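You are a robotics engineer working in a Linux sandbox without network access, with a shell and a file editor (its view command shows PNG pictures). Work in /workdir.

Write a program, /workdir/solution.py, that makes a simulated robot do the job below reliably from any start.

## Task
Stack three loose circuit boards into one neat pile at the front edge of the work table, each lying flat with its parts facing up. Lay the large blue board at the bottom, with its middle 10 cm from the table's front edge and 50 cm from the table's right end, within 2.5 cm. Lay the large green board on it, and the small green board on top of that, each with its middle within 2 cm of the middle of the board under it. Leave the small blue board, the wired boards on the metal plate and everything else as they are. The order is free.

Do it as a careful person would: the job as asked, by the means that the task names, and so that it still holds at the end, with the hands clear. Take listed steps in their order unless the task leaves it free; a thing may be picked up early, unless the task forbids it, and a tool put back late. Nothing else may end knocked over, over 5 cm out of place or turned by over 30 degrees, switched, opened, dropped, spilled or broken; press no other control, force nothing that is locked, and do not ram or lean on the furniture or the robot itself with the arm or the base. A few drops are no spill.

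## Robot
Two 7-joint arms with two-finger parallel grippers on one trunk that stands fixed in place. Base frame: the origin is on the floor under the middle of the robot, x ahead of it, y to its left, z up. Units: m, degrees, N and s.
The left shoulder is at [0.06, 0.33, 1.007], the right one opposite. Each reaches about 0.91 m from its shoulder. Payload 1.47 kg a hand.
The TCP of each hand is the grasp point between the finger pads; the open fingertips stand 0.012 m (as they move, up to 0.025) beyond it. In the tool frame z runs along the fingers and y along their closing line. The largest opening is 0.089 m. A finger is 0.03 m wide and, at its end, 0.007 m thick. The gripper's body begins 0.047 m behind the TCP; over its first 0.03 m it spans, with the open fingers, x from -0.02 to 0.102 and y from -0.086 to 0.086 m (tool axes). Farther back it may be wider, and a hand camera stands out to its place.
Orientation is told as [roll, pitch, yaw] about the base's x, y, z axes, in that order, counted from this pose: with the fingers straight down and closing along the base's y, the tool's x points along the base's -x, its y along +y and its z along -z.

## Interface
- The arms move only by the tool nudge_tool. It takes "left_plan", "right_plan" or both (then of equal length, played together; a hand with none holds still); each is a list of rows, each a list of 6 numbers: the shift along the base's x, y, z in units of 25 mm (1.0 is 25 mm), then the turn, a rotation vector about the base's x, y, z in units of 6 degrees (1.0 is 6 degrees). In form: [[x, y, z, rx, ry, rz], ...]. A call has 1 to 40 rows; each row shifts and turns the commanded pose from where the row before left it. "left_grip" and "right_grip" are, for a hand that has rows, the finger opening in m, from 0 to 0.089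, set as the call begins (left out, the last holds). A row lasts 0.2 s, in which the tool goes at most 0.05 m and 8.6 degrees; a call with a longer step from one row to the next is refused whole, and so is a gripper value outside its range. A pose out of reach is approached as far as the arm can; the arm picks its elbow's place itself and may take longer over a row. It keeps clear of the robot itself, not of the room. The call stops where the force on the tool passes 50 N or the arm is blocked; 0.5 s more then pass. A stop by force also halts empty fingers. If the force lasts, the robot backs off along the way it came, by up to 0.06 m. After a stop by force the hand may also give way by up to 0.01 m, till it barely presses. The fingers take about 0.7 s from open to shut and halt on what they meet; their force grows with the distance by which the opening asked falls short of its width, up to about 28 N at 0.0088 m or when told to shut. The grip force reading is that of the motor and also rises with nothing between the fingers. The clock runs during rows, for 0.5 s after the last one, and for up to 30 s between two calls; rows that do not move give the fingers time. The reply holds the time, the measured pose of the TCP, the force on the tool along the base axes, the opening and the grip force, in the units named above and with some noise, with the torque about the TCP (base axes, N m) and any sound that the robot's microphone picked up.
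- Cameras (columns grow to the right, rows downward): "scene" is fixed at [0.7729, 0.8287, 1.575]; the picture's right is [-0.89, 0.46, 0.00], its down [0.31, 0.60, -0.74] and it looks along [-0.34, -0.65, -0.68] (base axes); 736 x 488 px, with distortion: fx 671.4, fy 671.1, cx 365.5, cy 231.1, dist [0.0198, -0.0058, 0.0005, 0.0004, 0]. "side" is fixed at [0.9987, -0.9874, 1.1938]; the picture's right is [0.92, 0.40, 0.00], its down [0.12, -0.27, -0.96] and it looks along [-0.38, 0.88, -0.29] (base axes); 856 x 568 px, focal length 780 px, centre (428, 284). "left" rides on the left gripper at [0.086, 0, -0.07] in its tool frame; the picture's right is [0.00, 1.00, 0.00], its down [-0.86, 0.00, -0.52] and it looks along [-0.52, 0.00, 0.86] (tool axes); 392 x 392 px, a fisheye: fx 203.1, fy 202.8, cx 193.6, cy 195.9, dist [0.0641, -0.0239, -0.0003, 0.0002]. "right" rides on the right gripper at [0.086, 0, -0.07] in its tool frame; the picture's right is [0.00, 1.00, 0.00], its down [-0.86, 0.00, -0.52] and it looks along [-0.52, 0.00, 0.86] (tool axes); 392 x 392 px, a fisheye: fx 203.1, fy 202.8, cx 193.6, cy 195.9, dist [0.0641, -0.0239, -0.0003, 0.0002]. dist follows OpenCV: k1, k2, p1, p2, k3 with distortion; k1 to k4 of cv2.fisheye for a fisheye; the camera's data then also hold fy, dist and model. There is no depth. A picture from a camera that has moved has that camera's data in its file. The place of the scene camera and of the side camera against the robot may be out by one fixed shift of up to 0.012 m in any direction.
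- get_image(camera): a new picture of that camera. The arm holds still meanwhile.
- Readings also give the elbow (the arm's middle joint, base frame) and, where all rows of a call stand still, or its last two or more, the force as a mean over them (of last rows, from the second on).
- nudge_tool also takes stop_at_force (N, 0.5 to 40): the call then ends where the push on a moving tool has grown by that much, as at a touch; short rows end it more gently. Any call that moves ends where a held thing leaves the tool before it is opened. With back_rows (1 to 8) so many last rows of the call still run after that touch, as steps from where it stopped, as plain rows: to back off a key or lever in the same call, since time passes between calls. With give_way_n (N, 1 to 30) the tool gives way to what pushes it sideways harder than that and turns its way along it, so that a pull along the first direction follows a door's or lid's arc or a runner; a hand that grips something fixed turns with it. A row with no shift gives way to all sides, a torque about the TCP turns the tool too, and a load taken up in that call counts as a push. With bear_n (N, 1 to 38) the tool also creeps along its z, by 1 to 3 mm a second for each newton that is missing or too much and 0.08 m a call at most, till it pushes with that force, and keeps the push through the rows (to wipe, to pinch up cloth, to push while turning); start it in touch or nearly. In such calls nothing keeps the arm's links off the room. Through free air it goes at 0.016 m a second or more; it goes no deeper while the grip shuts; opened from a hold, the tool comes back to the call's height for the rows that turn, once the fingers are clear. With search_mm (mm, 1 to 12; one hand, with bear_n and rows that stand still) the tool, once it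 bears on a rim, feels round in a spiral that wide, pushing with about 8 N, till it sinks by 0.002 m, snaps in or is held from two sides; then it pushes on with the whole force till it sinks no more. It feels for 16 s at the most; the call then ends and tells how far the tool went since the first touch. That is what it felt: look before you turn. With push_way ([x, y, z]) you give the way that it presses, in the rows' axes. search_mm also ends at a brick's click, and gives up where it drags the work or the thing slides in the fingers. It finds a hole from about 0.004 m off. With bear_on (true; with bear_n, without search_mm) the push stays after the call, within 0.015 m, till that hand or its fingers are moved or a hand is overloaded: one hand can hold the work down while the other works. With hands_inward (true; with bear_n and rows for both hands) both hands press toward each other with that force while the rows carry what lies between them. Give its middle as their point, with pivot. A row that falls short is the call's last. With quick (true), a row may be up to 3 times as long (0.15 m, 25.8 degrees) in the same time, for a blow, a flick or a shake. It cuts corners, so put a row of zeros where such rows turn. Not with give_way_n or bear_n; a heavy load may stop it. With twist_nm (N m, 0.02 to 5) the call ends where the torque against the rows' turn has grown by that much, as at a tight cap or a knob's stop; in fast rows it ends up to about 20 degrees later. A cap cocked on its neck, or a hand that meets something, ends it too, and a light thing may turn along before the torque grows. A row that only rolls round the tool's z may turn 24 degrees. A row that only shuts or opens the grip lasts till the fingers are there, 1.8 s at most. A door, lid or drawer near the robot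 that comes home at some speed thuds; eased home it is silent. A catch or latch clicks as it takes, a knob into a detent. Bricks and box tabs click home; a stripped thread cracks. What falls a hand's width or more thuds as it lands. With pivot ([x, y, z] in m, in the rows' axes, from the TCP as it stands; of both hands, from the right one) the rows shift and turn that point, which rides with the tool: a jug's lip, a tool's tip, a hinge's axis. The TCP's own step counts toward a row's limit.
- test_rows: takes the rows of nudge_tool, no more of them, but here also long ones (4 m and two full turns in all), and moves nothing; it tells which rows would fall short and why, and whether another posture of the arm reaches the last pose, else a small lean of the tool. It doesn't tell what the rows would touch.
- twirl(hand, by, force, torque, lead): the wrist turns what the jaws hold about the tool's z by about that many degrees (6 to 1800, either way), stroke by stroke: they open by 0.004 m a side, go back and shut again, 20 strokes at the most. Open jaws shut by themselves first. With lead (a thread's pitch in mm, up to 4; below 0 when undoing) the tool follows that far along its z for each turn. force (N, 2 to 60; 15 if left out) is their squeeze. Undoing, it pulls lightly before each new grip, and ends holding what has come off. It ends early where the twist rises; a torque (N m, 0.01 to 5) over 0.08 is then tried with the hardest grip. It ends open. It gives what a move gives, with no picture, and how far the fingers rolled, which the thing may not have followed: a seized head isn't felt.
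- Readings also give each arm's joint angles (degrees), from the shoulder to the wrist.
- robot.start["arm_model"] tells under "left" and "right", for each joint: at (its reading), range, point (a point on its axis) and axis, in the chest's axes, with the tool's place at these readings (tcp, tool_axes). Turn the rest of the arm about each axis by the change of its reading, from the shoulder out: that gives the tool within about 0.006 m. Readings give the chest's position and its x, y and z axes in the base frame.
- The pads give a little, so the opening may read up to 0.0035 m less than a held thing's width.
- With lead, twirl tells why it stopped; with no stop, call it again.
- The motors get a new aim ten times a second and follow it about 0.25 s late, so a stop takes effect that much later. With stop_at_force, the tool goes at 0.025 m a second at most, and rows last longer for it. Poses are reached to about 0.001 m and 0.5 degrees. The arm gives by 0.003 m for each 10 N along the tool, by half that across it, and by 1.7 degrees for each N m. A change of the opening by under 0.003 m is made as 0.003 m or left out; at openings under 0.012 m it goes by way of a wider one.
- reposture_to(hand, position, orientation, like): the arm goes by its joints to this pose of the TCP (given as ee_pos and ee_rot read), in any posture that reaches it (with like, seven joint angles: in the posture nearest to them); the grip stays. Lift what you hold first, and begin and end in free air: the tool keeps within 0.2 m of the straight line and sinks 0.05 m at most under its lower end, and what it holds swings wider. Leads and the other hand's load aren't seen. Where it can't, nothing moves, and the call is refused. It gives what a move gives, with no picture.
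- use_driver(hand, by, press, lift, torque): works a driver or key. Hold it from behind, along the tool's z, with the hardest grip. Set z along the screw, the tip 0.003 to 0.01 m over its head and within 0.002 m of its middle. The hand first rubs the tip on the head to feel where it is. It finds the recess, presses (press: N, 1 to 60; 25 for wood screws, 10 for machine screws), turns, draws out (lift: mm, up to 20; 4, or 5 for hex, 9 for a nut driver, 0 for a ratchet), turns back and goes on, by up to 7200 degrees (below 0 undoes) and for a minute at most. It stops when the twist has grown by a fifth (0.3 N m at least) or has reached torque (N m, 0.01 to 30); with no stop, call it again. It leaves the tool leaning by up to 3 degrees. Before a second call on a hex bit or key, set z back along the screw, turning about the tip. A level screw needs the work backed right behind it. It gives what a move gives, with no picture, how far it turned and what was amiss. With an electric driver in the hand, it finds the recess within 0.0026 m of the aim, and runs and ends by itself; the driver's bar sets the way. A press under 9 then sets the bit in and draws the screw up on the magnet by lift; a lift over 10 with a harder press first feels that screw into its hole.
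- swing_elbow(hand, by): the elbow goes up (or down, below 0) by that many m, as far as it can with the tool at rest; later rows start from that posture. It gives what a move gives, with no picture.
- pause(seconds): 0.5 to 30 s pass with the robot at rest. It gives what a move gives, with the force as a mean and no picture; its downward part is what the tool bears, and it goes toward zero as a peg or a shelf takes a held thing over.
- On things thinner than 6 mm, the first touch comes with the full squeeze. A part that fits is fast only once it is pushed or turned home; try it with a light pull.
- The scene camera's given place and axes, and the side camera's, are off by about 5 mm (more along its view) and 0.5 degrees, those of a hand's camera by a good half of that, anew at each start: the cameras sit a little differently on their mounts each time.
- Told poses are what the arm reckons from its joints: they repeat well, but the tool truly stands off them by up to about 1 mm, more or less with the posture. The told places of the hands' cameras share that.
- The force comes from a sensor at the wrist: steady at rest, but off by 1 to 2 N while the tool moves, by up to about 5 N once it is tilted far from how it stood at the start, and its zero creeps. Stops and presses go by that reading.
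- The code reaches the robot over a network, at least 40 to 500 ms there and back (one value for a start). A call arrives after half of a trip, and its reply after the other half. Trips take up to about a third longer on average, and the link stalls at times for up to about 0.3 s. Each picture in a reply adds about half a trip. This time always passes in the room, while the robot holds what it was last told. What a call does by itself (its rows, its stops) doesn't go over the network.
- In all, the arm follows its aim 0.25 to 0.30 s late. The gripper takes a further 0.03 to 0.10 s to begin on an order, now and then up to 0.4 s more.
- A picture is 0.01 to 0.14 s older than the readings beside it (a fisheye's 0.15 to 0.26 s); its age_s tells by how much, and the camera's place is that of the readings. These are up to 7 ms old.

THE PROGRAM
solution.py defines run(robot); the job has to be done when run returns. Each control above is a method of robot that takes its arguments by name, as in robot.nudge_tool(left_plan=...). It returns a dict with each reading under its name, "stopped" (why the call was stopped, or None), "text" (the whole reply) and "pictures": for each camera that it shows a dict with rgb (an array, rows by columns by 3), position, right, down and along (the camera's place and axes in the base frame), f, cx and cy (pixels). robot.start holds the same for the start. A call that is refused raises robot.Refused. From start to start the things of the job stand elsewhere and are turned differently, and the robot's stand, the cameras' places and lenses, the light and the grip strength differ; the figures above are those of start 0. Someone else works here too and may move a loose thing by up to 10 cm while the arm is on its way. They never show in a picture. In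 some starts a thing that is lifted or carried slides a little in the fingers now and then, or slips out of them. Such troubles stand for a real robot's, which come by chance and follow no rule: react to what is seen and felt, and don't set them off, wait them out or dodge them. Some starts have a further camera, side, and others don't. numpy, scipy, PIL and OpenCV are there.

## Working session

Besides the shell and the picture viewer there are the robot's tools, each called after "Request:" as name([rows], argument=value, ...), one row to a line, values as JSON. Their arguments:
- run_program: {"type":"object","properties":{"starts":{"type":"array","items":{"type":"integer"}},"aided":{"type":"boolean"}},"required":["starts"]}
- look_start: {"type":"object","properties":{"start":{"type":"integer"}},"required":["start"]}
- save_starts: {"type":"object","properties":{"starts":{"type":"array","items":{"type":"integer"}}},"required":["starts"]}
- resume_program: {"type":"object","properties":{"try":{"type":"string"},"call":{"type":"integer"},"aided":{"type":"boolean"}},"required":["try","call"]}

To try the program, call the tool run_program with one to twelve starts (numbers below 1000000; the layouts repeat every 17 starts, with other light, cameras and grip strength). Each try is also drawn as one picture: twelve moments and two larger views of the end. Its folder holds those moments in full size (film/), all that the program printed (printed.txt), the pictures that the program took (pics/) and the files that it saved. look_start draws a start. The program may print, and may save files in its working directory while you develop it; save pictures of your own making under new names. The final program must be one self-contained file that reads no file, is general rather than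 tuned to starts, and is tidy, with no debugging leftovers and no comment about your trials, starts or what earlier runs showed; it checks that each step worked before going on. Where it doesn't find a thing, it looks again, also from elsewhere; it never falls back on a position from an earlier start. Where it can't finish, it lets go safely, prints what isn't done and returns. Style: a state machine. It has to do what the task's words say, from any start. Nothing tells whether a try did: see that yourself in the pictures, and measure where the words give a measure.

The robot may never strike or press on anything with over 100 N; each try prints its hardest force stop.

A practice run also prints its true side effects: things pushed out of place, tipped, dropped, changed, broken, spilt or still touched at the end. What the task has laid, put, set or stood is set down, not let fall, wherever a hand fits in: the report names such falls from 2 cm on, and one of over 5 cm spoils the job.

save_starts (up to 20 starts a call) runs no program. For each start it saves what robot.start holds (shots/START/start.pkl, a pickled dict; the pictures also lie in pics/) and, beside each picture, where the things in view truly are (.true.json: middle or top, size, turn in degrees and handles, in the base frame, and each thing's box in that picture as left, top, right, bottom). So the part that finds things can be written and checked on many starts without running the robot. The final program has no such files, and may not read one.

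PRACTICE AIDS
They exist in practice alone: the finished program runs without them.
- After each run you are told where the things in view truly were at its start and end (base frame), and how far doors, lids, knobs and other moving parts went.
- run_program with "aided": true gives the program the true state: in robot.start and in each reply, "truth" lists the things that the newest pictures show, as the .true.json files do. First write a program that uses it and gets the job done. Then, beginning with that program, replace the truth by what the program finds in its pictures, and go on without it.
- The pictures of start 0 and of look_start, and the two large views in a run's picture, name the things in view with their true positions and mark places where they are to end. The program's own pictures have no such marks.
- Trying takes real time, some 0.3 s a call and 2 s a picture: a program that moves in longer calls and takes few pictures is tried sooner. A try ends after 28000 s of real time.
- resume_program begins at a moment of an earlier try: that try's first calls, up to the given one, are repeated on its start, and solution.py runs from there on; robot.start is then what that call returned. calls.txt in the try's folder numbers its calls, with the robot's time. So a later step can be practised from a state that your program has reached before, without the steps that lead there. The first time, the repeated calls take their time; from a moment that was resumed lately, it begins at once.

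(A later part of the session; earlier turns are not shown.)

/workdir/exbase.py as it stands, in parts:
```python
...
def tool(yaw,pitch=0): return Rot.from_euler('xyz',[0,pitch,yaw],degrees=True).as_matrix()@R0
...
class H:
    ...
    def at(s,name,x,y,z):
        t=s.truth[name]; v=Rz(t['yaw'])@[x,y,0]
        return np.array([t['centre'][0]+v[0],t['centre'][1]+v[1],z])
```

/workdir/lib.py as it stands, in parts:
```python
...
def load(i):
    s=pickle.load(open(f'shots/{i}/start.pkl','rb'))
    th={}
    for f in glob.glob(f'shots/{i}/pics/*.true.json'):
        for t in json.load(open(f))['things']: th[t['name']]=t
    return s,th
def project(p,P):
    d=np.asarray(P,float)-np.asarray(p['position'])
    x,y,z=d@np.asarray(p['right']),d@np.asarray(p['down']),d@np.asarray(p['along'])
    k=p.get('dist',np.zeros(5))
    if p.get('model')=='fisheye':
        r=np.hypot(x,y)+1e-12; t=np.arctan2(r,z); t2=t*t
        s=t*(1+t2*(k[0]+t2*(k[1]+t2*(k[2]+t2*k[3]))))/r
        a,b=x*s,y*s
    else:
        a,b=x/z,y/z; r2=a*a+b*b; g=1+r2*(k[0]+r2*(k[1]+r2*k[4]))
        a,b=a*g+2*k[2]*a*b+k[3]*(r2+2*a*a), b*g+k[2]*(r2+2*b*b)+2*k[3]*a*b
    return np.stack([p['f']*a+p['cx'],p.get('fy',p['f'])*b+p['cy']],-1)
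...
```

View /workdir/pics/o.png

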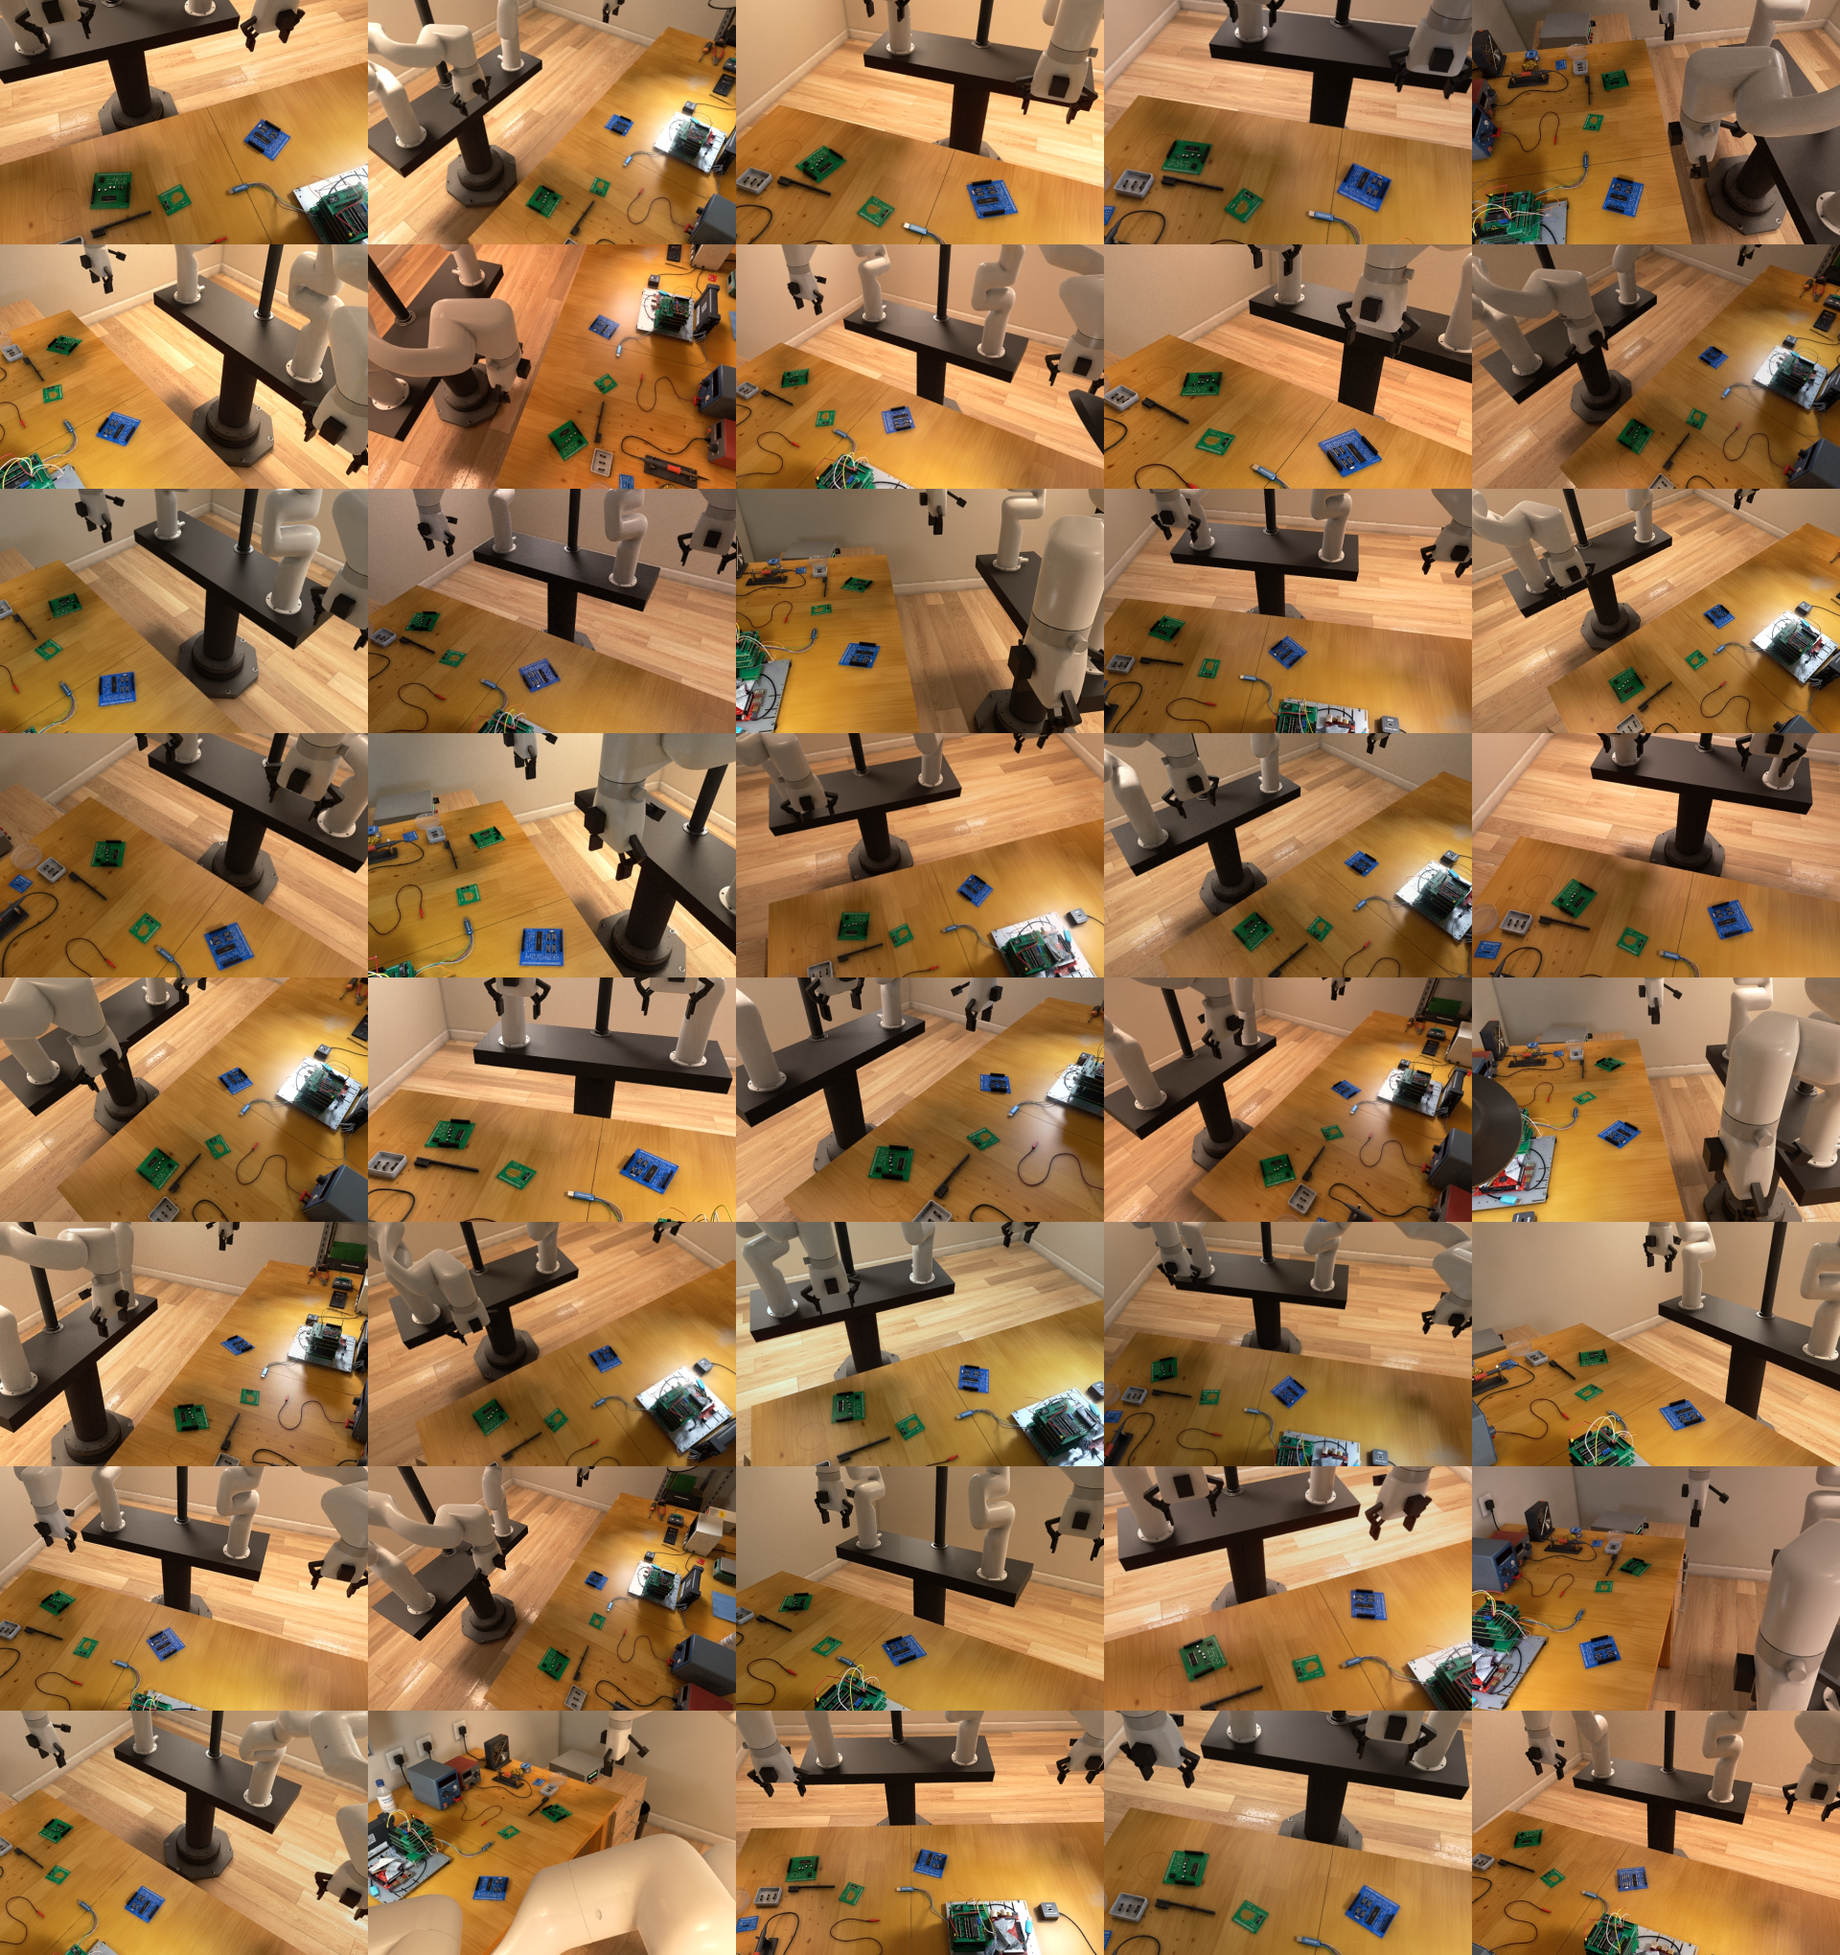

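```bash
mkdir -p /workdir/dev; cd /workdir/dev; cat > part1.py <<'E'
"""Stack three loose circuit boards at the front edge of the work table.

The boards are found by fitting a model of each to the pictures of the hand cameras. Each is
pinched by a part that stands up from it, carried low and set down by touch; one that lies out
of reach is first drawn closer under a fingertip. A state machine surveys the table again after
every move and takes its next move from what it sees.

Units are metres, degrees and newtons, in the robot's base frame.
"""
from dataclasses import dataclass

import cv2
import numpy as np
from scipy.ndimage import gaussian_filter1d
from scipy.spatial.transform import Rotation

# ------------------------------------------------------------------------------------ geometry

UP = np.array([0.0, 0.0, 1.0])


def turn(yaw, pitch=0.0):
    return Rotation.from_euler("xyz", [0.0, pitch, yaw], degrees=True).as_matrix()


def unwrap(angle, around):
    """The same angle, written within half a turn of another."""
    return around + (angle - around + 180.0) % 360.0 - 180.0


def lifted(points, z):
    """Points of a plane as 3-d points at height z."""
    points = np.asarray(points, float)[..., :2]
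    return np.concatenate([points, np.full(points.shape[:-1] + (1,), z)], axis=-1)


def grid(xs, ys):
    """The points of a grid, rows along ys and columns along xs."""
    return np.stack(np.meshgrid(xs, ys), axis=-1)


def span(half, step):
    count = int(round(half / step))
    return np.arange(-count, count + 1) * step


def apart(a, b):
    """The distance between two places, seen from above."""
    return float(np.linalg.norm(np.asarray(a)[:2] - np.asarray(b)[:2]))


@dataclass
class Pose:
    at: np.ndarray
    axes: np.ndarray

    @property
    def yaw(self):
        return float(np.degrees(np.arctan2(self.axes[1, 0], self.axes[0, 0])))

    @property
    def tilt(self):
        return float(np.degrees(np.arccos(np.clip(self.axes[2, 2], -1.0, 1.0))))

    def world(self, points):
        return np.asarray(points) @ self.axes.T + self.at

    def local(self, points):
        return (np.asarray(points) - self.at) @ self.axes

    def carrying(self, relative):
        return Pose(self.world(relative.at), self.axes @ relative.axes)

    def relative(self, other):
        return Pose(self.local(other.at), self.axes.T @ other.axes)


# -------------------------------------------------------------------------------------- boards
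# A board's frame lies in the middle of its plate's upper face.

PLATE_TOP = 0.0046      # the upper face above the tips of the pins that a board stands on


def block(x, y, width, length, height):
    """A part of a board, given in mm, as (outline, height)."""
    corners = np.array([[-1, -1], [1, -1], [1, 1], [-1, 1]]) * [width / 2, length / 2] + [x, y]
    return corners / 1000.0, height / 1000.0


@dataclass(frozen=True)
class Ridge:
    """A place to pinch a board: a part that runs along the board's y."""
    x: float
    y: float
    floor: float        # what the fingertips come down on, above the plate
    top: float
    width: float
    opening: float


@dataclass(frozen=True, eq=False)
class Board:
    name: str
    tint: tuple         # weights of red, green and blue that are positive on the plate alone
    half: tuple
    parts: tuple
    ridges: tuple
    spot: tuple         # a bare place for a fingertip to draw the board by
    height: float       # of what carries the next board, above the plate

    @property
    def radius(self):
        return float(np.hypot(*self.half))

    def outline(self, margin=0.0):
        return np.array([[-1, -1], [1, -1], [1, 1], [-1, 1]]) * (np.array(self.half) + margin)

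    def bare_plate(self, eye, half, step):
        """A map, half wide to each side, of where the plate itself shows from the point eye."""
        size = len(span(half, step))
        mask = np.zeros((size, size), np.uint8)

        def paint(points, value):
            pixels = cv2.convexHull((points / step + size // 2).astype(np.float32))
            cv2.fillConvexPoly(mask, np.round(pixels * 16).astype(np.int32), value, cv2.LINE_AA, 4)

        paint(self.outline(-step / 2), 255)
        for foot, height in self.parts:
            head = eye[:2] + (foot - eye[:2]) * eye[2] / (eye[2] - height)
            paint(np.vstack([foot, head]), 0)
        return mask.astype(np.float32) / 255.0


GREEN_TINT, BLUE_TINT = (-0.75, 1.0, -0.4), (-0.45, -0.7, 1.0)
SOCKETS_AND_PADS = (block(-45, 10, 5, 51, 8.5), block(45, 10, 5, 51, 8.5), block(-1, -44.4, 87, 4.5, 0))
FLUX_STAIN = (np.array([[-27, 0], [-25, 7], [-12, 12], [7, 14.5], [10, -1], [2, -10], [-6, -15],
                        [-15, -14.5], [-24, -8]]) / 1000.0, 0.0)

BLUE = Board(
    "large blue board", BLUE_TINT, (0.05, 0.0495),
    SOCKETS_AND_PADS + (block(-8, 13, 16, 51.5, 3),)
    + tuple(block(x, y, 9, 20.3, 3) for x in (14, 28.2) for y in (-7, 25)),
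    (Ridge(-0.045, 0.008, 0.0, 0.0085, 0.005, 0.02), Ridge(0.045, 0.008, 0.003, 0.0085, 0.005, 0.02)),
    (0.0, -0.012), 0.0085)
GREEN = Board(
    "large green board", GREEN_TINT, (0.05, 0.0495),
    SOCKETS_AND_PADS + (block(4, 24, 36, 15.5, 3), block(-25, -4.5, 9, 10, 3), block(28.5, -26.3, 11, 15.5, 4))
    + tuple(block(x, y, 5.5, 5.5, 5.6) for x, y in ((-8, -3.5), (2, -3.5), (14, 2.5), (30, 2.5))),
    (Ridge(-0.045, 0.019, 0.0, 0.0085, 0.005, 0.02), Ridge(0.045, 0.024, 0.0, 0.0085, 0.005, 0.02)),
    (-0.015, 0.009), 0.0056)
SMALL = Board(
    "small green board", GREEN_TINT, (0.035, 0.03),
    (block(24, 5, 9, 20.3, 3), block(-1, -24.5, 56, 4.5, 0), FLUX_STAIN),
    (Ridge(0.024, 0.003, 0.0, 0.003, 0.0064, 0.024),),
    (-0.004, 0.0), 0.003)
PILE = (BLUE, GREEN, SMALL)


# -------------------------------------------------------------------------------------- vision

def fingertip(opening):
    """How far the fingertips stand beyond the TCP."""
    return float(np.interp(opening, [0.0, 0.02, 0.045, 0.07, 0.089], [0.024, 0.0246, 0.0232, 0.0182, 0.0117]))


class View:
    """A picture and its camera; for a hand's camera also the tool's pose and opening."""

    def __init__(self, picture, tool=None, opening=0.0):
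        self.picture, self.tool, self.opening = picture, tool, opening
        self.rgb = np.asarray(picture["rgb"], np.float32)
        self.eye = np.asarray(picture["position"], float)
        self.axes = np.array([picture["right"], picture["down"], picture["along"]], float)

    def pixels(self, points):
        """Where the points lie in the picture, and whether they lie in it."""
        camera = self.picture
        x, y, z = np.moveaxis((points - self.eye) @ self.axes.T, -1, 0)
        k = camera.get("dist", np.zeros(5))
        off_axis = np.hypot(x, y) + 1e-9
        angle = np.arctan2(off_axis, z)
        if camera.get("model") == "fisheye":
            scale = angle * np.polyval([k[3], k[2], k[1], k[0], 1.0], angle ** 2) / off_axis
            a, b = x * scale, y * scale
        else:
            a, b = x / np.maximum(z, 1e-3), y / np.maximum(z, 1e-3)
            r2 = a * a + b * b
            scale = np.polyval([k[4], k[1], k[0], 1.0], r2)
            a, b = (a * scale + 2 * k[2] * a * b + k[3] * (r2 + 2 * a * a),
                    b * scale + 2 * k[3] * a * b + k[2] * (r2 + 2 * b * b))
        u, v = camera["f"] * a + camera["cx"], camera.get("fy", camera["f"]) * b + camera["cy"]
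        rows, columns = self.rgb.shape[:2]
        inside = (angle < np.radians(60)) & (u > 1) & (v > 1) & (u < columns - 2) & (v < rows - 2)
        return u.astype(np.float32), v.astype(np.float32), inside

    def behind_hand(self, points):
        if self.tool is None:
            return np.zeros(points.shape[:-1], bool)
        eye = self.tool.local(self.eye)
        ray = self.tool.local(points) - eye
        hidden = np.zeros(points.shape[:-1], bool)
        for depth in np.linspace(0.019, -0.017, 7):
            share = (depth - eye[0]) / np.minimum(ray[..., 0], -1e-6)
            side = np.abs(eye[1] + share * ray[..., 1]) - self.opening / 2
            along = eye[2] + share * ray[..., 2]
            finger = (along < fingertip(self.opening) + 0.003) & (side > -0.003) & (side < 0.017)
            linkage = (along < -0.012) & (side > -0.003) & (side < 0.05)
            hidden |= (share < 1.0) & (finger | linkage | (along < -0.04))
        return hidden

    def behind_board(self, points, board, pose):
        eye = pose.local(self.eye)
        ray = pose.local(points) - eye
        hidden = np.zeros(points.shape[:-1], bool)
        for height in (-0.002, board.height):
            crossing = eye[:2] + ray[..., :2] * (height - eye[2]) / np.minimum(ray[..., 2:], -1e-6)
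            hidden |= np.all(np.abs(crossing) < np.array(board.half) + 0.001, axis=-1)
        return hidden

    def colours(self, points, covers=()):
        """The colours at an array of points, and which of them the camera really sees."""
        u, v, seen = self.pixels(points)
        seen &= ~self.behind_hand(points)
        for board, pose in covers:
            seen &= ~self.behind_board(points, board, pose)
        return cv2.remap(self.rgb, u, v, cv2.INTER_LINEAR), seen

    def grain(self, point):
        """The size of a pixel on a level surface at that point."""
        ray = self.eye - point
        distance = np.linalg.norm(ray)
        return distance / self.picture["f"] * np.sqrt(distance / max(ray[2], 0.02))


def plate_share(colours, board):
    """From 0 to 1, how much each colour is that of the board's plate."""
    return np.clip(colours @ np.float32(board.tint) / (colours.max(axis=-1) + 12.0) / 0.2, 0.0, 1.0)


@dataclass
class Fit:
    pose: Pose
    match: float        # how well the board's pattern agrees with the picture, up to 1
    seen: float         # the share of the board's edges that the camera sees

    @property
    def good(self):
        return self.match > 0.6 and self.seen > 0.4


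def rough_poses(view, board, centre, reach, covers=()):
    """The likeliest level poses of a board within reach of centre, by its pattern of plate and parts."""
    step, half = 0.002, board.radius + 0.008
    offsets = span(reach + half, step)
    colours, seen = view.colours(lifted(grid(offsets, offsets) + centre[:2], centre[2]), covers)
    share = plate_share(colours, board) * seen
    evidence = (share - 0.5 * seen).astype(np.float32)
    border = len(span(half, step)) // 2
    side = 2 * int(board.half[1] / step) + 1
    count, labels = cv2.connectedComponents((cv2.blur(share, (side, side)) > 0.22).astype(np.uint8))
    own = np.abs(grid(span(half, step), span(half, step))) - board.half
    weight = np.where(own.max(axis=-1) < 0, 1.0, 0.6) * (own.max(axis=-1) < 0.008)
    found = []
    for label in range(1, count):
        rows, columns = np.nonzero(labels[border:-border, border:-border] == label)
        if len(rows) == 0:
            continue
        top, left = rows.min(), columns.min()
        window = evidence[top:rows.max() + 2 * border + 1, left:columns.max() + 2 * border + 1]
        corner = centre[:2] + offsets[[left + border, top + border]]
        middle = lifted(corner + step * np.array([np.ptp(columns), np.ptp(rows)]) / 2, centre[2])
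        for yaw in range(0, 360, 6):
            plate = board.bare_plate(Pose(middle, turn(yaw)).local(view.eye), half, step)
            pattern = ((plate - np.average(plate, weights=weight)) * weight).astype(np.float32)
            pattern = cv2.warpAffine(pattern, cv2.getRotationMatrix2D((border, border), -yaw, 1.0), pattern.shape)
            _, score, _, place = cv2.minMaxLoc(cv2.matchTemplate(window, pattern, cv2.TM_CCORR))
            found.append((score, Pose(lifted(corner + step * np.array(place), centre[2]), turn(yaw))))
    poses = []
    for _, pose in sorted(found, key=lambda entry: -entry[0]):
        if all(apart(pose.at, other.at) > 0.02 or abs(unwrap(pose.yaw - other.yaw, 0)) > 25 for other in poses):
            poses.append(pose)
        if len(poses) == 4:
            break
    return poses


def model_edges(board, eye):
    """Points on the borders of the bare plate as seen from eye, with normals that point off the plate."""
    step, half = 0.0004, max(board.half) + 0.004
    plate = board.bare_plate(eye, half, step)
    contours, _ = cv2.findContours((plate > 0.5).astype(np.uint8), cv2.RETR_LIST, cv2.CHAIN_APPROX_NONE)
    columns, rows = np.vstack(contours)[::5, 0].T
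    smooth = cv2.GaussianBlur(plate, (0, 0), 1.5)
    slope = np.stack(np.gradient(smooth)[::-1], axis=-1)[rows, columns]
    steep = np.linalg.norm(slope, axis=1, keepdims=True) + 1e-6
    normals = -slope / steep
    points = np.stack([columns, rows], axis=1) + normals * (smooth[rows, columns, None] - 0.5) / steep
    return ((points - len(plate) // 2) * step)[steep[:, 0] > 0.18], normals[steep[:, 0] > 0.18]


def refine(view, board, pose, covers=(), search=0.006):
    """Move a pose until the model's edges lie on those of the picture."""
    first, grain = pose, view.grain(pose.at)
    near = np.clip(0.001 / grain, 0.05, 1.0) ** 2
    stiffness = 1.0 / np.array([0.05, 0.05, 0.02 * near, 0.12 * near, 0.12 * near, 1.0])
    seen = np.zeros(1)
    for reach in np.geomspace(search, 0.0015, 8):
        eye = pose.local(view.eye)
        if eye[2] < 0.03:
            return Fit(first, 0.0, 0.0)
        points, normals = model_edges(board, eye)
        offsets = span(reach + grain, grain / 3)
        colours, visible = view.colours(pose.world(lifted(points[:, None] + offsets[:, None] * normals[:, None], 0.0)), covers)
        seen = visible[:, np.abs(offsets) < 1.5 * grain].all(axis=1)
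        if seen.sum() < 20:
            return Fit(first, 0.0, 0.0)
        fall = -gaussian_filter1d(colours @ np.float32(board.tint), 2.0, axis=1, order=1, mode="nearest") * visible
        peak = np.argmax((fall * np.exp(-0.5 * (offsets / reach) ** 2))[:, 1:-1], axis=1) + 1
        before, strength, after = (fall[np.arange(len(peak)), peak + i] for i in (-1, 0, 1))
        shift = offsets[peak] + grain / 3 * np.clip((after - before) / np.maximum(4 * strength - 2 * (before + after), 1e-6), -1, 1)
        trust = np.clip(strength / (np.percentile(strength[seen], 70) + 1e-6), 0.0, 1.0) ** 2 * seen
        rise = np.sum(normals * (points - eye[:2]), axis=1) / eye[2]
        lever = points[:, 0] * normals[:, 1] - points[:, 1] * normals[:, 0]
        effect = np.column_stack([normals, rise, rise * points[:, 1], -rise * points[:, 0], lever])
        so_far = np.concatenate([pose.axes.T @ (pose.at - first.at), Rotation.from_matrix(first.axes.T @ pose.axes).as_rotvec()])
        change = np.zeros(6)
        for tolerance in (reach, reach / 2, reach / 3):
            weight = np.sqrt(trust) / (1.0 + ((shift - effect @ change) / tolerance) ** 2) / (2 * grain)
            change = np.linalg.lstsq(np.vstack([effect * weight[:, None], np.diag(stiffness)]),
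                                     np.concatenate([shift * weight, -so_far * stiffness]), rcond=None)[0]
        pose = pose.carrying(Pose(change[:3], Rotation.from_rotvec(change[3:]).as_matrix()))
    return Fit(pose, pattern_match(view, board, pose, covers), float(seen.mean()))


def pattern_match(view, board, pose, covers=()):
    """The correlation between the board's pattern of plate and parts at that pose and the picture."""
    step, half = 0.001, max(board.half) + 0.004
    points = grid(span(half, step), span(half, step))
    colours, seen = view.colours(pose.world(lifted(points, 0.0)), covers)
    seen &= np.all(np.abs(points) < np.array(board.half) + 0.003, axis=-1)
    plate = board.bare_plate(pose.local(view.eye), half, step)
    plate = cv2.GaussianBlur(plate, (0, 0), view.grain(pose.at) / step)[seen]
    share = plate_share(colours, board)[seen]
    if len(share) < 100 or share.std() < 0.1 or plate.std() < 0.1:
        return 0.0
    return float(np.corrcoef(plate, share)[0, 1])


def find(view, board, centre, reach, covers=()):
    """The best fit of a board within reach of centre, or None."""
    fits = [refine(view, board, pose, covers) for pose in rough_poses(view, board, centre, reach, covers)]
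    return max((fit for fit in fits if fit.good), key=lambda fit: fit.match * fit.seen ** 0.25, default=None)
E
cat > t_scene.py <<'E'
import sys,time; sys.path.insert(0,'/workdir'); import os; os.chdir('/workdir')
from lib import load
from part1 import *
N={'video board':BLUE,'sound board':GREEN,'serial board':SMALL}
cam=sys.argv[1]
for i in range(int(sys.argv[2]),int(sys.argv[3])):
    s,th=load(i); v=View(s['pictures'][cam]); out=[]; t0=time.time()
    for n,b in N.items():
        fits=[refine(v,b,p) for p in rough_poses(v,b,np.array([.75,0,.7646]),0.55)]
        t=th[n]
        ok=[f for f in fits if apart(f.pose.at,t['centre'])<.03 and abs(unwrap(f.pose.yaw-t['yaw'],0))<10]
        bad=[f for f in fits if not any(f is o for o in ok)]
        f=max(ok,key=lambda f:f.match,default=None); w=max(bad,key=lambda f:f.match,default=None)
        out.append(('MISS'+' '*28 if f is None else '%.2f/%.2f d%4.1f z%5.1f y%4.1f t%3.1f'%(f.match,f.seen,1e3*apart(f.pose.at,t['centre']),1e3*(f.pose.at[2]-.7646),unwrap(f.pose.yaw-t['yaw'],0),f.pose.tilt))+(' w%.2f@%3d'%(w.match,1e3*apart(w.pose.at,t['centre'])) if w else ' '*10))
    print('%2d'%i,' | '.join(out),'%.1fs'%(time.time()-t0))
E
python3 t_scene.py scene 0 57
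```

```text
 0 0.62/1.00 d13.3 z -2.3 y 0.4 t0.5 w0.37@ 62 | 0.66/1.00 d19.2 z -0.5 y 0.3 t0.2 w0.38@182 | 0.72/1.00 d16.9 z -0.5 y 0.3 t0.1 w0.47@ 22 0.5s
 1 0.63/1.00 d16.0 z -0.1 y 0.3 t0.1 w0.41@ 53 | 0.71/1.00 d10.8 z -2.3 y-0.6 t0.7 w0.42@220 | 0.71/1.00 d10.8 z -0.6 y-0.1 t0.3 w0.51@  4 0.5s
 2 0.71/1.00 d11.4 z  0.2 y-0.2 t0.3 w0.42@ 18 | 0.77/1.00 d14.7 z -1.5 y-0.4 t0.6 w0.42@606 | 0.77/1.00 d12.7 z -1.1 y-0.9 t0.1 w0.49@197 0.5s
 3 0.68/1.00 d11.3 z -1.3 y 0.0 t0.7 w0.40@  2 | 0.76/1.00 d 8.1 z -3.3 y 0.3 t0.6 w0.39@ 14 | 0.75/1.00 d 8.2 z -4.3 y-0.0 t1.3 w0.47@235 0.5s
 4 0.63/1.00 d 1.6 z  2.4 y-0.8 t0.6 w0.42@ 17 | 0.66/1.00 d 9.1 z  0.1 y-0.6 t0.3 w0.39@223 | 0.75/1.00 d 6.6 z -0.3 y-0.9 t0.2 w0.53@ 19 0.6s
 5 0.68/1.00 d 3.6 z  1.0 y-0.5 t0.8 w0.41@ 11 | 0.59/1.00 d 9.5 z  0.0 y-0.1 t0.1 w0.45@ 17 | 0.74/1.00 d 6.9 z -0.1 y-0.4 t0.0 w0.47@ 11 0.5s
 6 0.61/1.00 d17.3 z -1.4 y 0.0 t0.7 w0.42@ 10 | 0.65/1.00 d25.9 z -0.4 y 0.5 t0.3 w0.40@ 33 | 0.68/1.00 d19.9 z -0.6 y 0.1 t0.3 w0.48@ 31 0.5s
 7 0.72/1.00 d 5.8 z -5.8 y 0.2 t0.4 w0.38@ 50 | 0.67/1.00 d12.8 z -1.7 y 0.5 t0.7 w0.39@ 15 | 0.77/1.00 d 7.7 z -4.8 y 0.2 t1.0 w0.50@  2 0.5s
 8 0.55/1.00 d 8.4 z  0.0 y 0.5 t0.2 w0.41@ 50 | 0.75/1.00 d 6.1 z -4.4 y-0.3 t0.8 w0.38@  6 | 0.74/1.00 d 6.0 z -2.7 y 0.5 t0.7 w0.49@240 0.5s
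 9 0.62/1.00 d12.0 z -0.9 y-0.4 t0.6 w0.41@ 54 | 0.57/1.00 d16.7 z -0.2 y-0.1 t0.2 w0.41@ 33 | 0.72/1.00 d12.1 z -0.7 y-0.7 t0.6 w0.52@ 23 0.5s
10 0.62/1.00 d12.2 z -6.8 y 0.3 t0.6 w0.45@  5 | 0.80/1.00 d 7.4 z-16.9 y-0.5 t1.3 w0.37@ 13 | 0.80/1.00 d 7.8 z-11.0 y-0.2 t1.5 w0.52@216 0.5s
11 0.69/1.00 d16.0 z -1.0 y 0.3 t0.6 w0.42@ 26 | 0.64/1.00 d20.1 z -0.2 y-0.7 t0.2 w0.37@254 | 0.71/1.00 d16.2 z -0.5 y-0.5 t0.3 w0.49@203 0.5s
12 0.73/1.00 d21.4 z -2.0 y-0.5 t0.7 w0.34@ 20 | 0.72/1.00 d16.0 z -3.3 y 0.1 t1.3 w0.36@229 | 0.76/1.00 d14.1 z -5.1 y-0.2 t1.5 w0.47@ 27 0.6s
13 0.73/1.00 d 5.2 z -1.3 y 0.7 t0.6 w0.41@ 58 | 0.80/1.00 d 3.8 z -3.6 y 0.5 t0.1 w0.41@ 12 | 0.78/1.00 d 2.5 z -4.2 y 0.3 t0.9 w0.50@238 0.5s
14 0.61/1.00 d21.9 z  0.3 y 0.7 t0.3 w0.38@ 43 | 0.72/1.00 d19.0 z  0.2 y 0.2 t0.5 w0.39@ 15 | 0.76/1.00 d19.2 z -0.1 y 0.3 t0.1 w0.48@ 27 0.5s
15 0.65/1.00 d12.9 z -0.8 y 0.8 t0.1 w0.42@ 23 | 0.67/1.00 d10.0 z -0.8 y 0.7 t0.4 w0.38@  1 | 0.73/1.00 d11.7 z -1.6 y 0.8 t0.8 w0.46@285 0.4s
16 0.57/1.00 d 4.4 z -0.2 y 0.4 t0.1 w0.39@ 59 | 0.76/1.00 d 2.8 z -1.6 y 0.0 t0.9 w0.36@ 12 | 0.77/1.00 d 3.3 z -2.5 y 0.0 t1.1 w0.53@297 0.4s
17 0.71/1.00 d 4.1 z  3.7 y 0.2 t0.8 w0.41@ 12 | 0.78/1.00 d 6.2 z  3.0 y-0.1 t0.6 w0.37@ 17 | 0.77/1.00 d 4.7 z  0.8 y 0.2 t0.7 w0.53@164 0.5s
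18 0.61/1.00 d14.6 z -0.0 y 0.0 t0.1 w0.39@ 51 | 0.71/1.00 d12.1 z -0.8 y-0.7 t0.4 w0.40@224 | 0.74/1.00 d12.1 z -0.6 y-0.3 t0.4 w0.51@  7 0.4s
19 0.69/1.00 d 6.5 z -0.1 y 0.0 t0.2 w0.42@ 16 | 0.71/1.00 d 5.6 z -0.9 y-0.1 t0.3 w0.35@  4 | 0.81/1.00 d 5.7 z -1.5 y-0.7 t0.4 w0.49@ 19 0.5s
20 0.70/1.00 d10.5 z  2.3 y-0.8 t6.5 w0.40@ 56 | 0.72/1.00 d 2.9 z -1.8 y 0.1 t0.4 w0.40@ 22 | 0.77/1.00 d 2.5 z -4.5 y 0.0 t1.0 w0.46@ 13 0.5s
21 0.65/1.00 d10.8 z  4.0 y-0.4 t0.9 w0.41@ 20 | 0.64/1.00 d21.3 z  0.4 y-0.1 t0.4 w0.39@ 39 | 0.75/1.00 d16.5 z  0.4 y 0.0 t0.3 w0.52@ 30 0.6s
22 0.63/1.00 d 6.5 z  0.8 y-0.2 t0.8 w0.41@ 17 | 0.62/1.00 d11.6 z  0.1 y 0.4 t0.3 w0.36@255 | 0.73/1.00 d 8.4 z -0.3 y-0.3 t0.2 w0.48@243 0.5s
23 0.73/1.00 d19.7 z -0.1 y-0.5 t0.1 w0.43@ 31 | 0.77/1.00 d15.7 z -1.0 y-0.5 t0.3 w0.42@723 | 0.75/1.00 d16.8 z -0.8 y-0.2 t0.4 w0.53@ 11 0.5s
24 0.68/1.00 d 4.0 z -1.5 y-0.5 t0.4 w0.42@ 60 | 0.68/1.00 d 8.2 z -0.1 y-0.3 t0.1 w0.43@  6 | 0.76/1.00 d 6.4 z -0.6 y-0.9 t0.4 w0.55@ 18 0.5s
25 0.68/1.00 d 6.5 z -3.7 y 0.1 t0.2 w0.41@ 58 | 0.69/1.00 d 2.9 z -1.7 y-0.4 t0.4 w0.43@ 24 | 0.77/1.00 d 6.6 z -4.4 y-0.0 t0.8 w0.46@ 12 0.5s
26 0.55/1.00 d10.7 z  0.2 y 0.1 t0.1 w0.40@ 62 | 0.72/1.00 d11.6 z -1.4 y-0.6 t0.6 w0.41@243 | 0.75/1.00 d10.5 z -0.6 y-0.5 t0.3 w0.51@ 23 0.5s
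27 0.61/1.00 d10.6 z  2.5 y 0.5 t0.8 w0.35@ 57 | 0.63/1.00 d13.1 z -0.0 y 0.4 t0.1 w0.40@ 18 | 0.72/1.00 d12.5 z -0.1 y-0.2 t0.1 w0.49@ 17 0.5s
28 0.74/1.00 d 8.6 z  0.2 y 0.5 t0.5 w0.42@ 14 | 0.69/1.00 d 8.9 z  0.0 y-0.1 t0.1 w0.36@237 | 0.75/1.00 d 8.2 z -0.0 y-0.2 t0.1 w0.51@  8 0.5s
29 0.64/1.00 d11.8 z  0.5 y-1.0 t0.5 w0.45@ 53 | 0.64/1.00 d13.5 z  0.1 y 0.3 t0.2 w0.41@ 57 | 0.72/1.00 d12.1 z -0.1 y-0.1 t0.0 w0.47@  6 0.5s
30 0.68/1.00 d 6.1 z  1.6 y 0.5 t1.0 w0.43@ 13 | 0.69/1.00 d 4.8 z  0.3 y 0.3 t0.3 w0.39@ 11 | 0.76/1.00 d 4.7 z  0.2 y 0.2 t0.2 w0.52@ 16 0.5s
31 0.61/1.00 d 8.5 z  0.3 y 0.6 t0.2 w0.39@ 23 | 0.74/1.00 d 9.1 z -0.9 y 0.0 t0.4 w0.40@ 13 | 0.73/1.00 d 8.9 z -0.2 y 0.1 t0.1 w0.51@256 0.5s
32 0.71/1.00 d 4.3 z  4.1 y-0.0 t0.8 w0.41@ 13 | 0.69/1.00 d 8.7 z -0.8 y-0.1 t0.5 w0.35@  3 | 0.77/1.00 d 7.4 z -2.3 y-0.0 t0.7 w0.48@282 0.5s
33 0.68/1.00 d 7.4 z -9.1 y 0.3 t0.2 w0.39@ 13 | 0.61/1.00 d22.6 z -0.5 y 0.3 t0.5 w0.39@ 42 | 0.69/1.00 d15.7 z -2.2 y-0.7 t0.9 w0.46@ 30 0.6s
34 0.62/1.00 d 5.6 z  0.1 y-0.1 t0.1 w0.41@ 14 | 0.76/1.00 d 6.4 z  0.4 y-0.2 t0.4 w0.40@ 11 | 0.76/1.00 d 6.5 z -1.0 y-0.0 t0.2 w0.50@ 17 0.6s
35 0.58/1.00 d 8.5 z  0.4 y 0.4 t0.3 w0.41@ 55 | 0.71/1.00 d 9.4 z -0.3 y-0.3 t0.1 w0.37@225 | 0.74/1.00 d 8.7 z -0.6 y 0.1 t0.2 w0.49@ 11 0.5s
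36 0.67/1.00 d 5.1 z -3.3 y 0.2 t0.7 w0.41@ 13 | 0.74/1.00 d 0.5 z -3.3 y 0.1 t1.1 w0.38@  7 | 0.80/1.00 d 3.3 z -5.9 y-0.5 t1.6 w0.49@197 0.5s
37 0.62/1.00 d10.7 z -0.7 y 0.6 t0.4 w0.40@ 14 | 0.72/1.00 d10.2 z -4.3 y 0.7 t1.2 w0.37@  9 | 0.71/1.00 d11.4 z -2.5 y 0.7 t0.8 w0.47@  5 0.6s
38 0.71/1.00 d 7.4 z  0.9 y-1.4 t4.7 w0.41@ 49 | 0.70/1.00 d 5.7 z -1.4 y-0.3 t0.2 w0.36@227 | 0.77/1.00 d 7.4 z -4.1 y-0.6 t0.4 w0.47@205 0.5s
39 0.60/1.00 d 8.2 z  0.2 y 0.5 t0.4 w0.46@ 64 | 0.75/1.00 d 6.0 z -4.5 y 0.8 t0.6 w0.36@246 | 0.77/1.00 d 6.4 z -0.2 y 0.6 t0.3 w0.52@ 15 0.5s
40 0.55/1.00 d20.7 z -0.1 y 0.2 t0.1 w0.41@ 59 | 0.71/1.00 d12.3 z -2.0 y-0.0 t0.9 w0.38@ 14 | 0.74/1.00 d15.8 z -0.5 y 0.3 t0.3 w0.53@  5 0.5s
41 0.59/1.00 d 5.4 z -0.2 y-0.4 t0.2 w0.44@ 52 | 0.59/1.00 d 4.9 z -0.0 y 0.0 t0.0 w0.45@ 14 | 0.74/1.00 d 4.0 z -0.2 y-0.3 t0.1 w0.58@ 10 0.5s
42 0.55/1.00 d29.0 z -0.2 y 0.8 t0.3 w0.49@ 39 | 0.76/1.00 d16.2 z -3.7 y-0.4 t1.4 w0.39@220 | 0.72/1.00 d20.1 z -0.6 y-1.2 t0.4 w0.48@ 34 0.5s
43 0.62/1.00 d 1.5 z  0.5 y 0.3 t0.2 w0.40@ 12 | 0.74/1.00 d 2.2 z -1.0 y-0.3 t0.4 w0.38@  5 | 0.73/1.00 d 2.6 z -1.2 y-0.1 t0.4 w0.50@ 15 0.5s
44 0.59/1.00 d23.9 z -2.9 y 0.5 t0.7 w0.40@ 22 | 0.72/1.00 d19.7 z -2.5 y 0.0 t0.3 w0.38@ 25 | 0.72/1.00 d20.7 z -2.9 y 0.4 t1.2 w0.55@243 0.6s
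45 0.59/1.00 d14.7 z -0.3 y 0.1 t0.0 w0.36@ 19 | 0.68/1.00 d13.4 z -0.5 y-0.7 t0.3 w0.40@ 21 | 0.74/1.00 d13.1 z -0.4 y-0.6 t0.2 w0.50@ 12 0.5s
46 0.63/1.00 d 6.6 z -0.7 y-0.5 t0.2 w0.43@ 53 | 0.69/1.00 d10.0 z -0.1 y 0.1 t0.0 w0.43@ 32 | 0.71/1.00 d 7.7 z -0.4 y-0.3 t0.2 w0.44@  8 0.5s
47 0.67/1.00 d 8.0 z -0.4 y 0.9 t0.1 w0.44@ 20 | 0.66/1.00 d 7.0 z -0.2 y 0.5 t0.1 w0.39@ 22 | 0.73/1.00 d 6.6 z -0.6 y 0.7 t0.3 w0.52@ 15 0.5s
48 0.57/1.00 d 1.6 z  0.1 y-0.4 t0.0 w0.44@  7 | 0.70/1.00 d 5.9 z -0.4 y-0.7 t0.1 w0.42@  9 | 0.71/1.00 d 3.1 z -0.1 y-0.8 t0.0 w0.50@266 0.6s
49 0.61/1.00 d 6.4 z  0.9 y 0.3 t0.5 w0.49@ 10 | 0.66/1.00 d 6.3 z  0.0 y 0.2 t0.1 w0.38@ 16 | 0.72/1.00 d 5.9 z -0.0 y-0.2 t0.2 w0.46@273 0.5s
50 0.66/1.00 d18.4 z -2.7 y 0.7 t0.7 w0.42@ 23 | 0.77/1.00 d15.7 z -7.2 y 0.3 t0.6 w0.34@255 | 0.80/1.00 d16.2 z -6.0 y 0.5 t1.5 w0.51@  9 0.5s
51 0.59/1.00 d 2.4 z  1.6 y 0.4 t0.9 w0.53@638 | 0.65/1.00 d12.2 z  0.1 y 0.1 t0.2 w0.37@535 | 0.76/1.00 d 9.7 z -0.1 y 0.3 t0.1 w0.44@  3 0.6s
52 0.68/1.00 d 4.6 z  3.0 y 0.2 t1.5 w0.45@ 14 | 0.62/1.00 d12.6 z  0.1 y-0.0 t0.2 w0.40@ 29 | 0.74/1.00 d 9.7 z  0.3 y 0.1 t0.2 w0.48@  4 0.5s
53 0.68/1.00 d 7.7 z -1.3 y-0.4 t0.3 w0.55@649 | 0.58/1.00 d 6.7 z -0.2 y-1.1 t0.2 w0.39@555 | 0.70/1.00 d 5.1 z -0.2 y-0.6 t0.2 w0.56@ 12 0.6s
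54 0.69/1.00 d 8.9 z  0.9 y-0.0 t0.5 w0.40@ 55 | 0.72/1.00 d 9.5 z -0.1 y 0.3 t0.2 w0.40@ 31 | 0.77/1.00 d 8.6 z -0.2 y-0.6 t0.1 w0.46@ 21 0.5s
55 0.74/1.00 d12.8 z  4.6 y-0.6 t8.5 w0.37@ 17 | 0.73/1.00 d12.5 z -1.5 y 0.2 t0.8 w0.36@228 | 0.80/1.00 d11.8 z -4.8 y-0.1 t1.0 w0.48@203 0.5s
56 0.79/1.00 d 6.0 z  0.8 y-0.7 t0.6 w0.44@ 55 | 0.67/1.00 d 9.3 z  0.1 y 0.2 t0.1 w0.42@ 15 | 0.73/1.00 d 8.1 z  0.0 y-0.6 t0.0 w0.48@  9 0.5s
```

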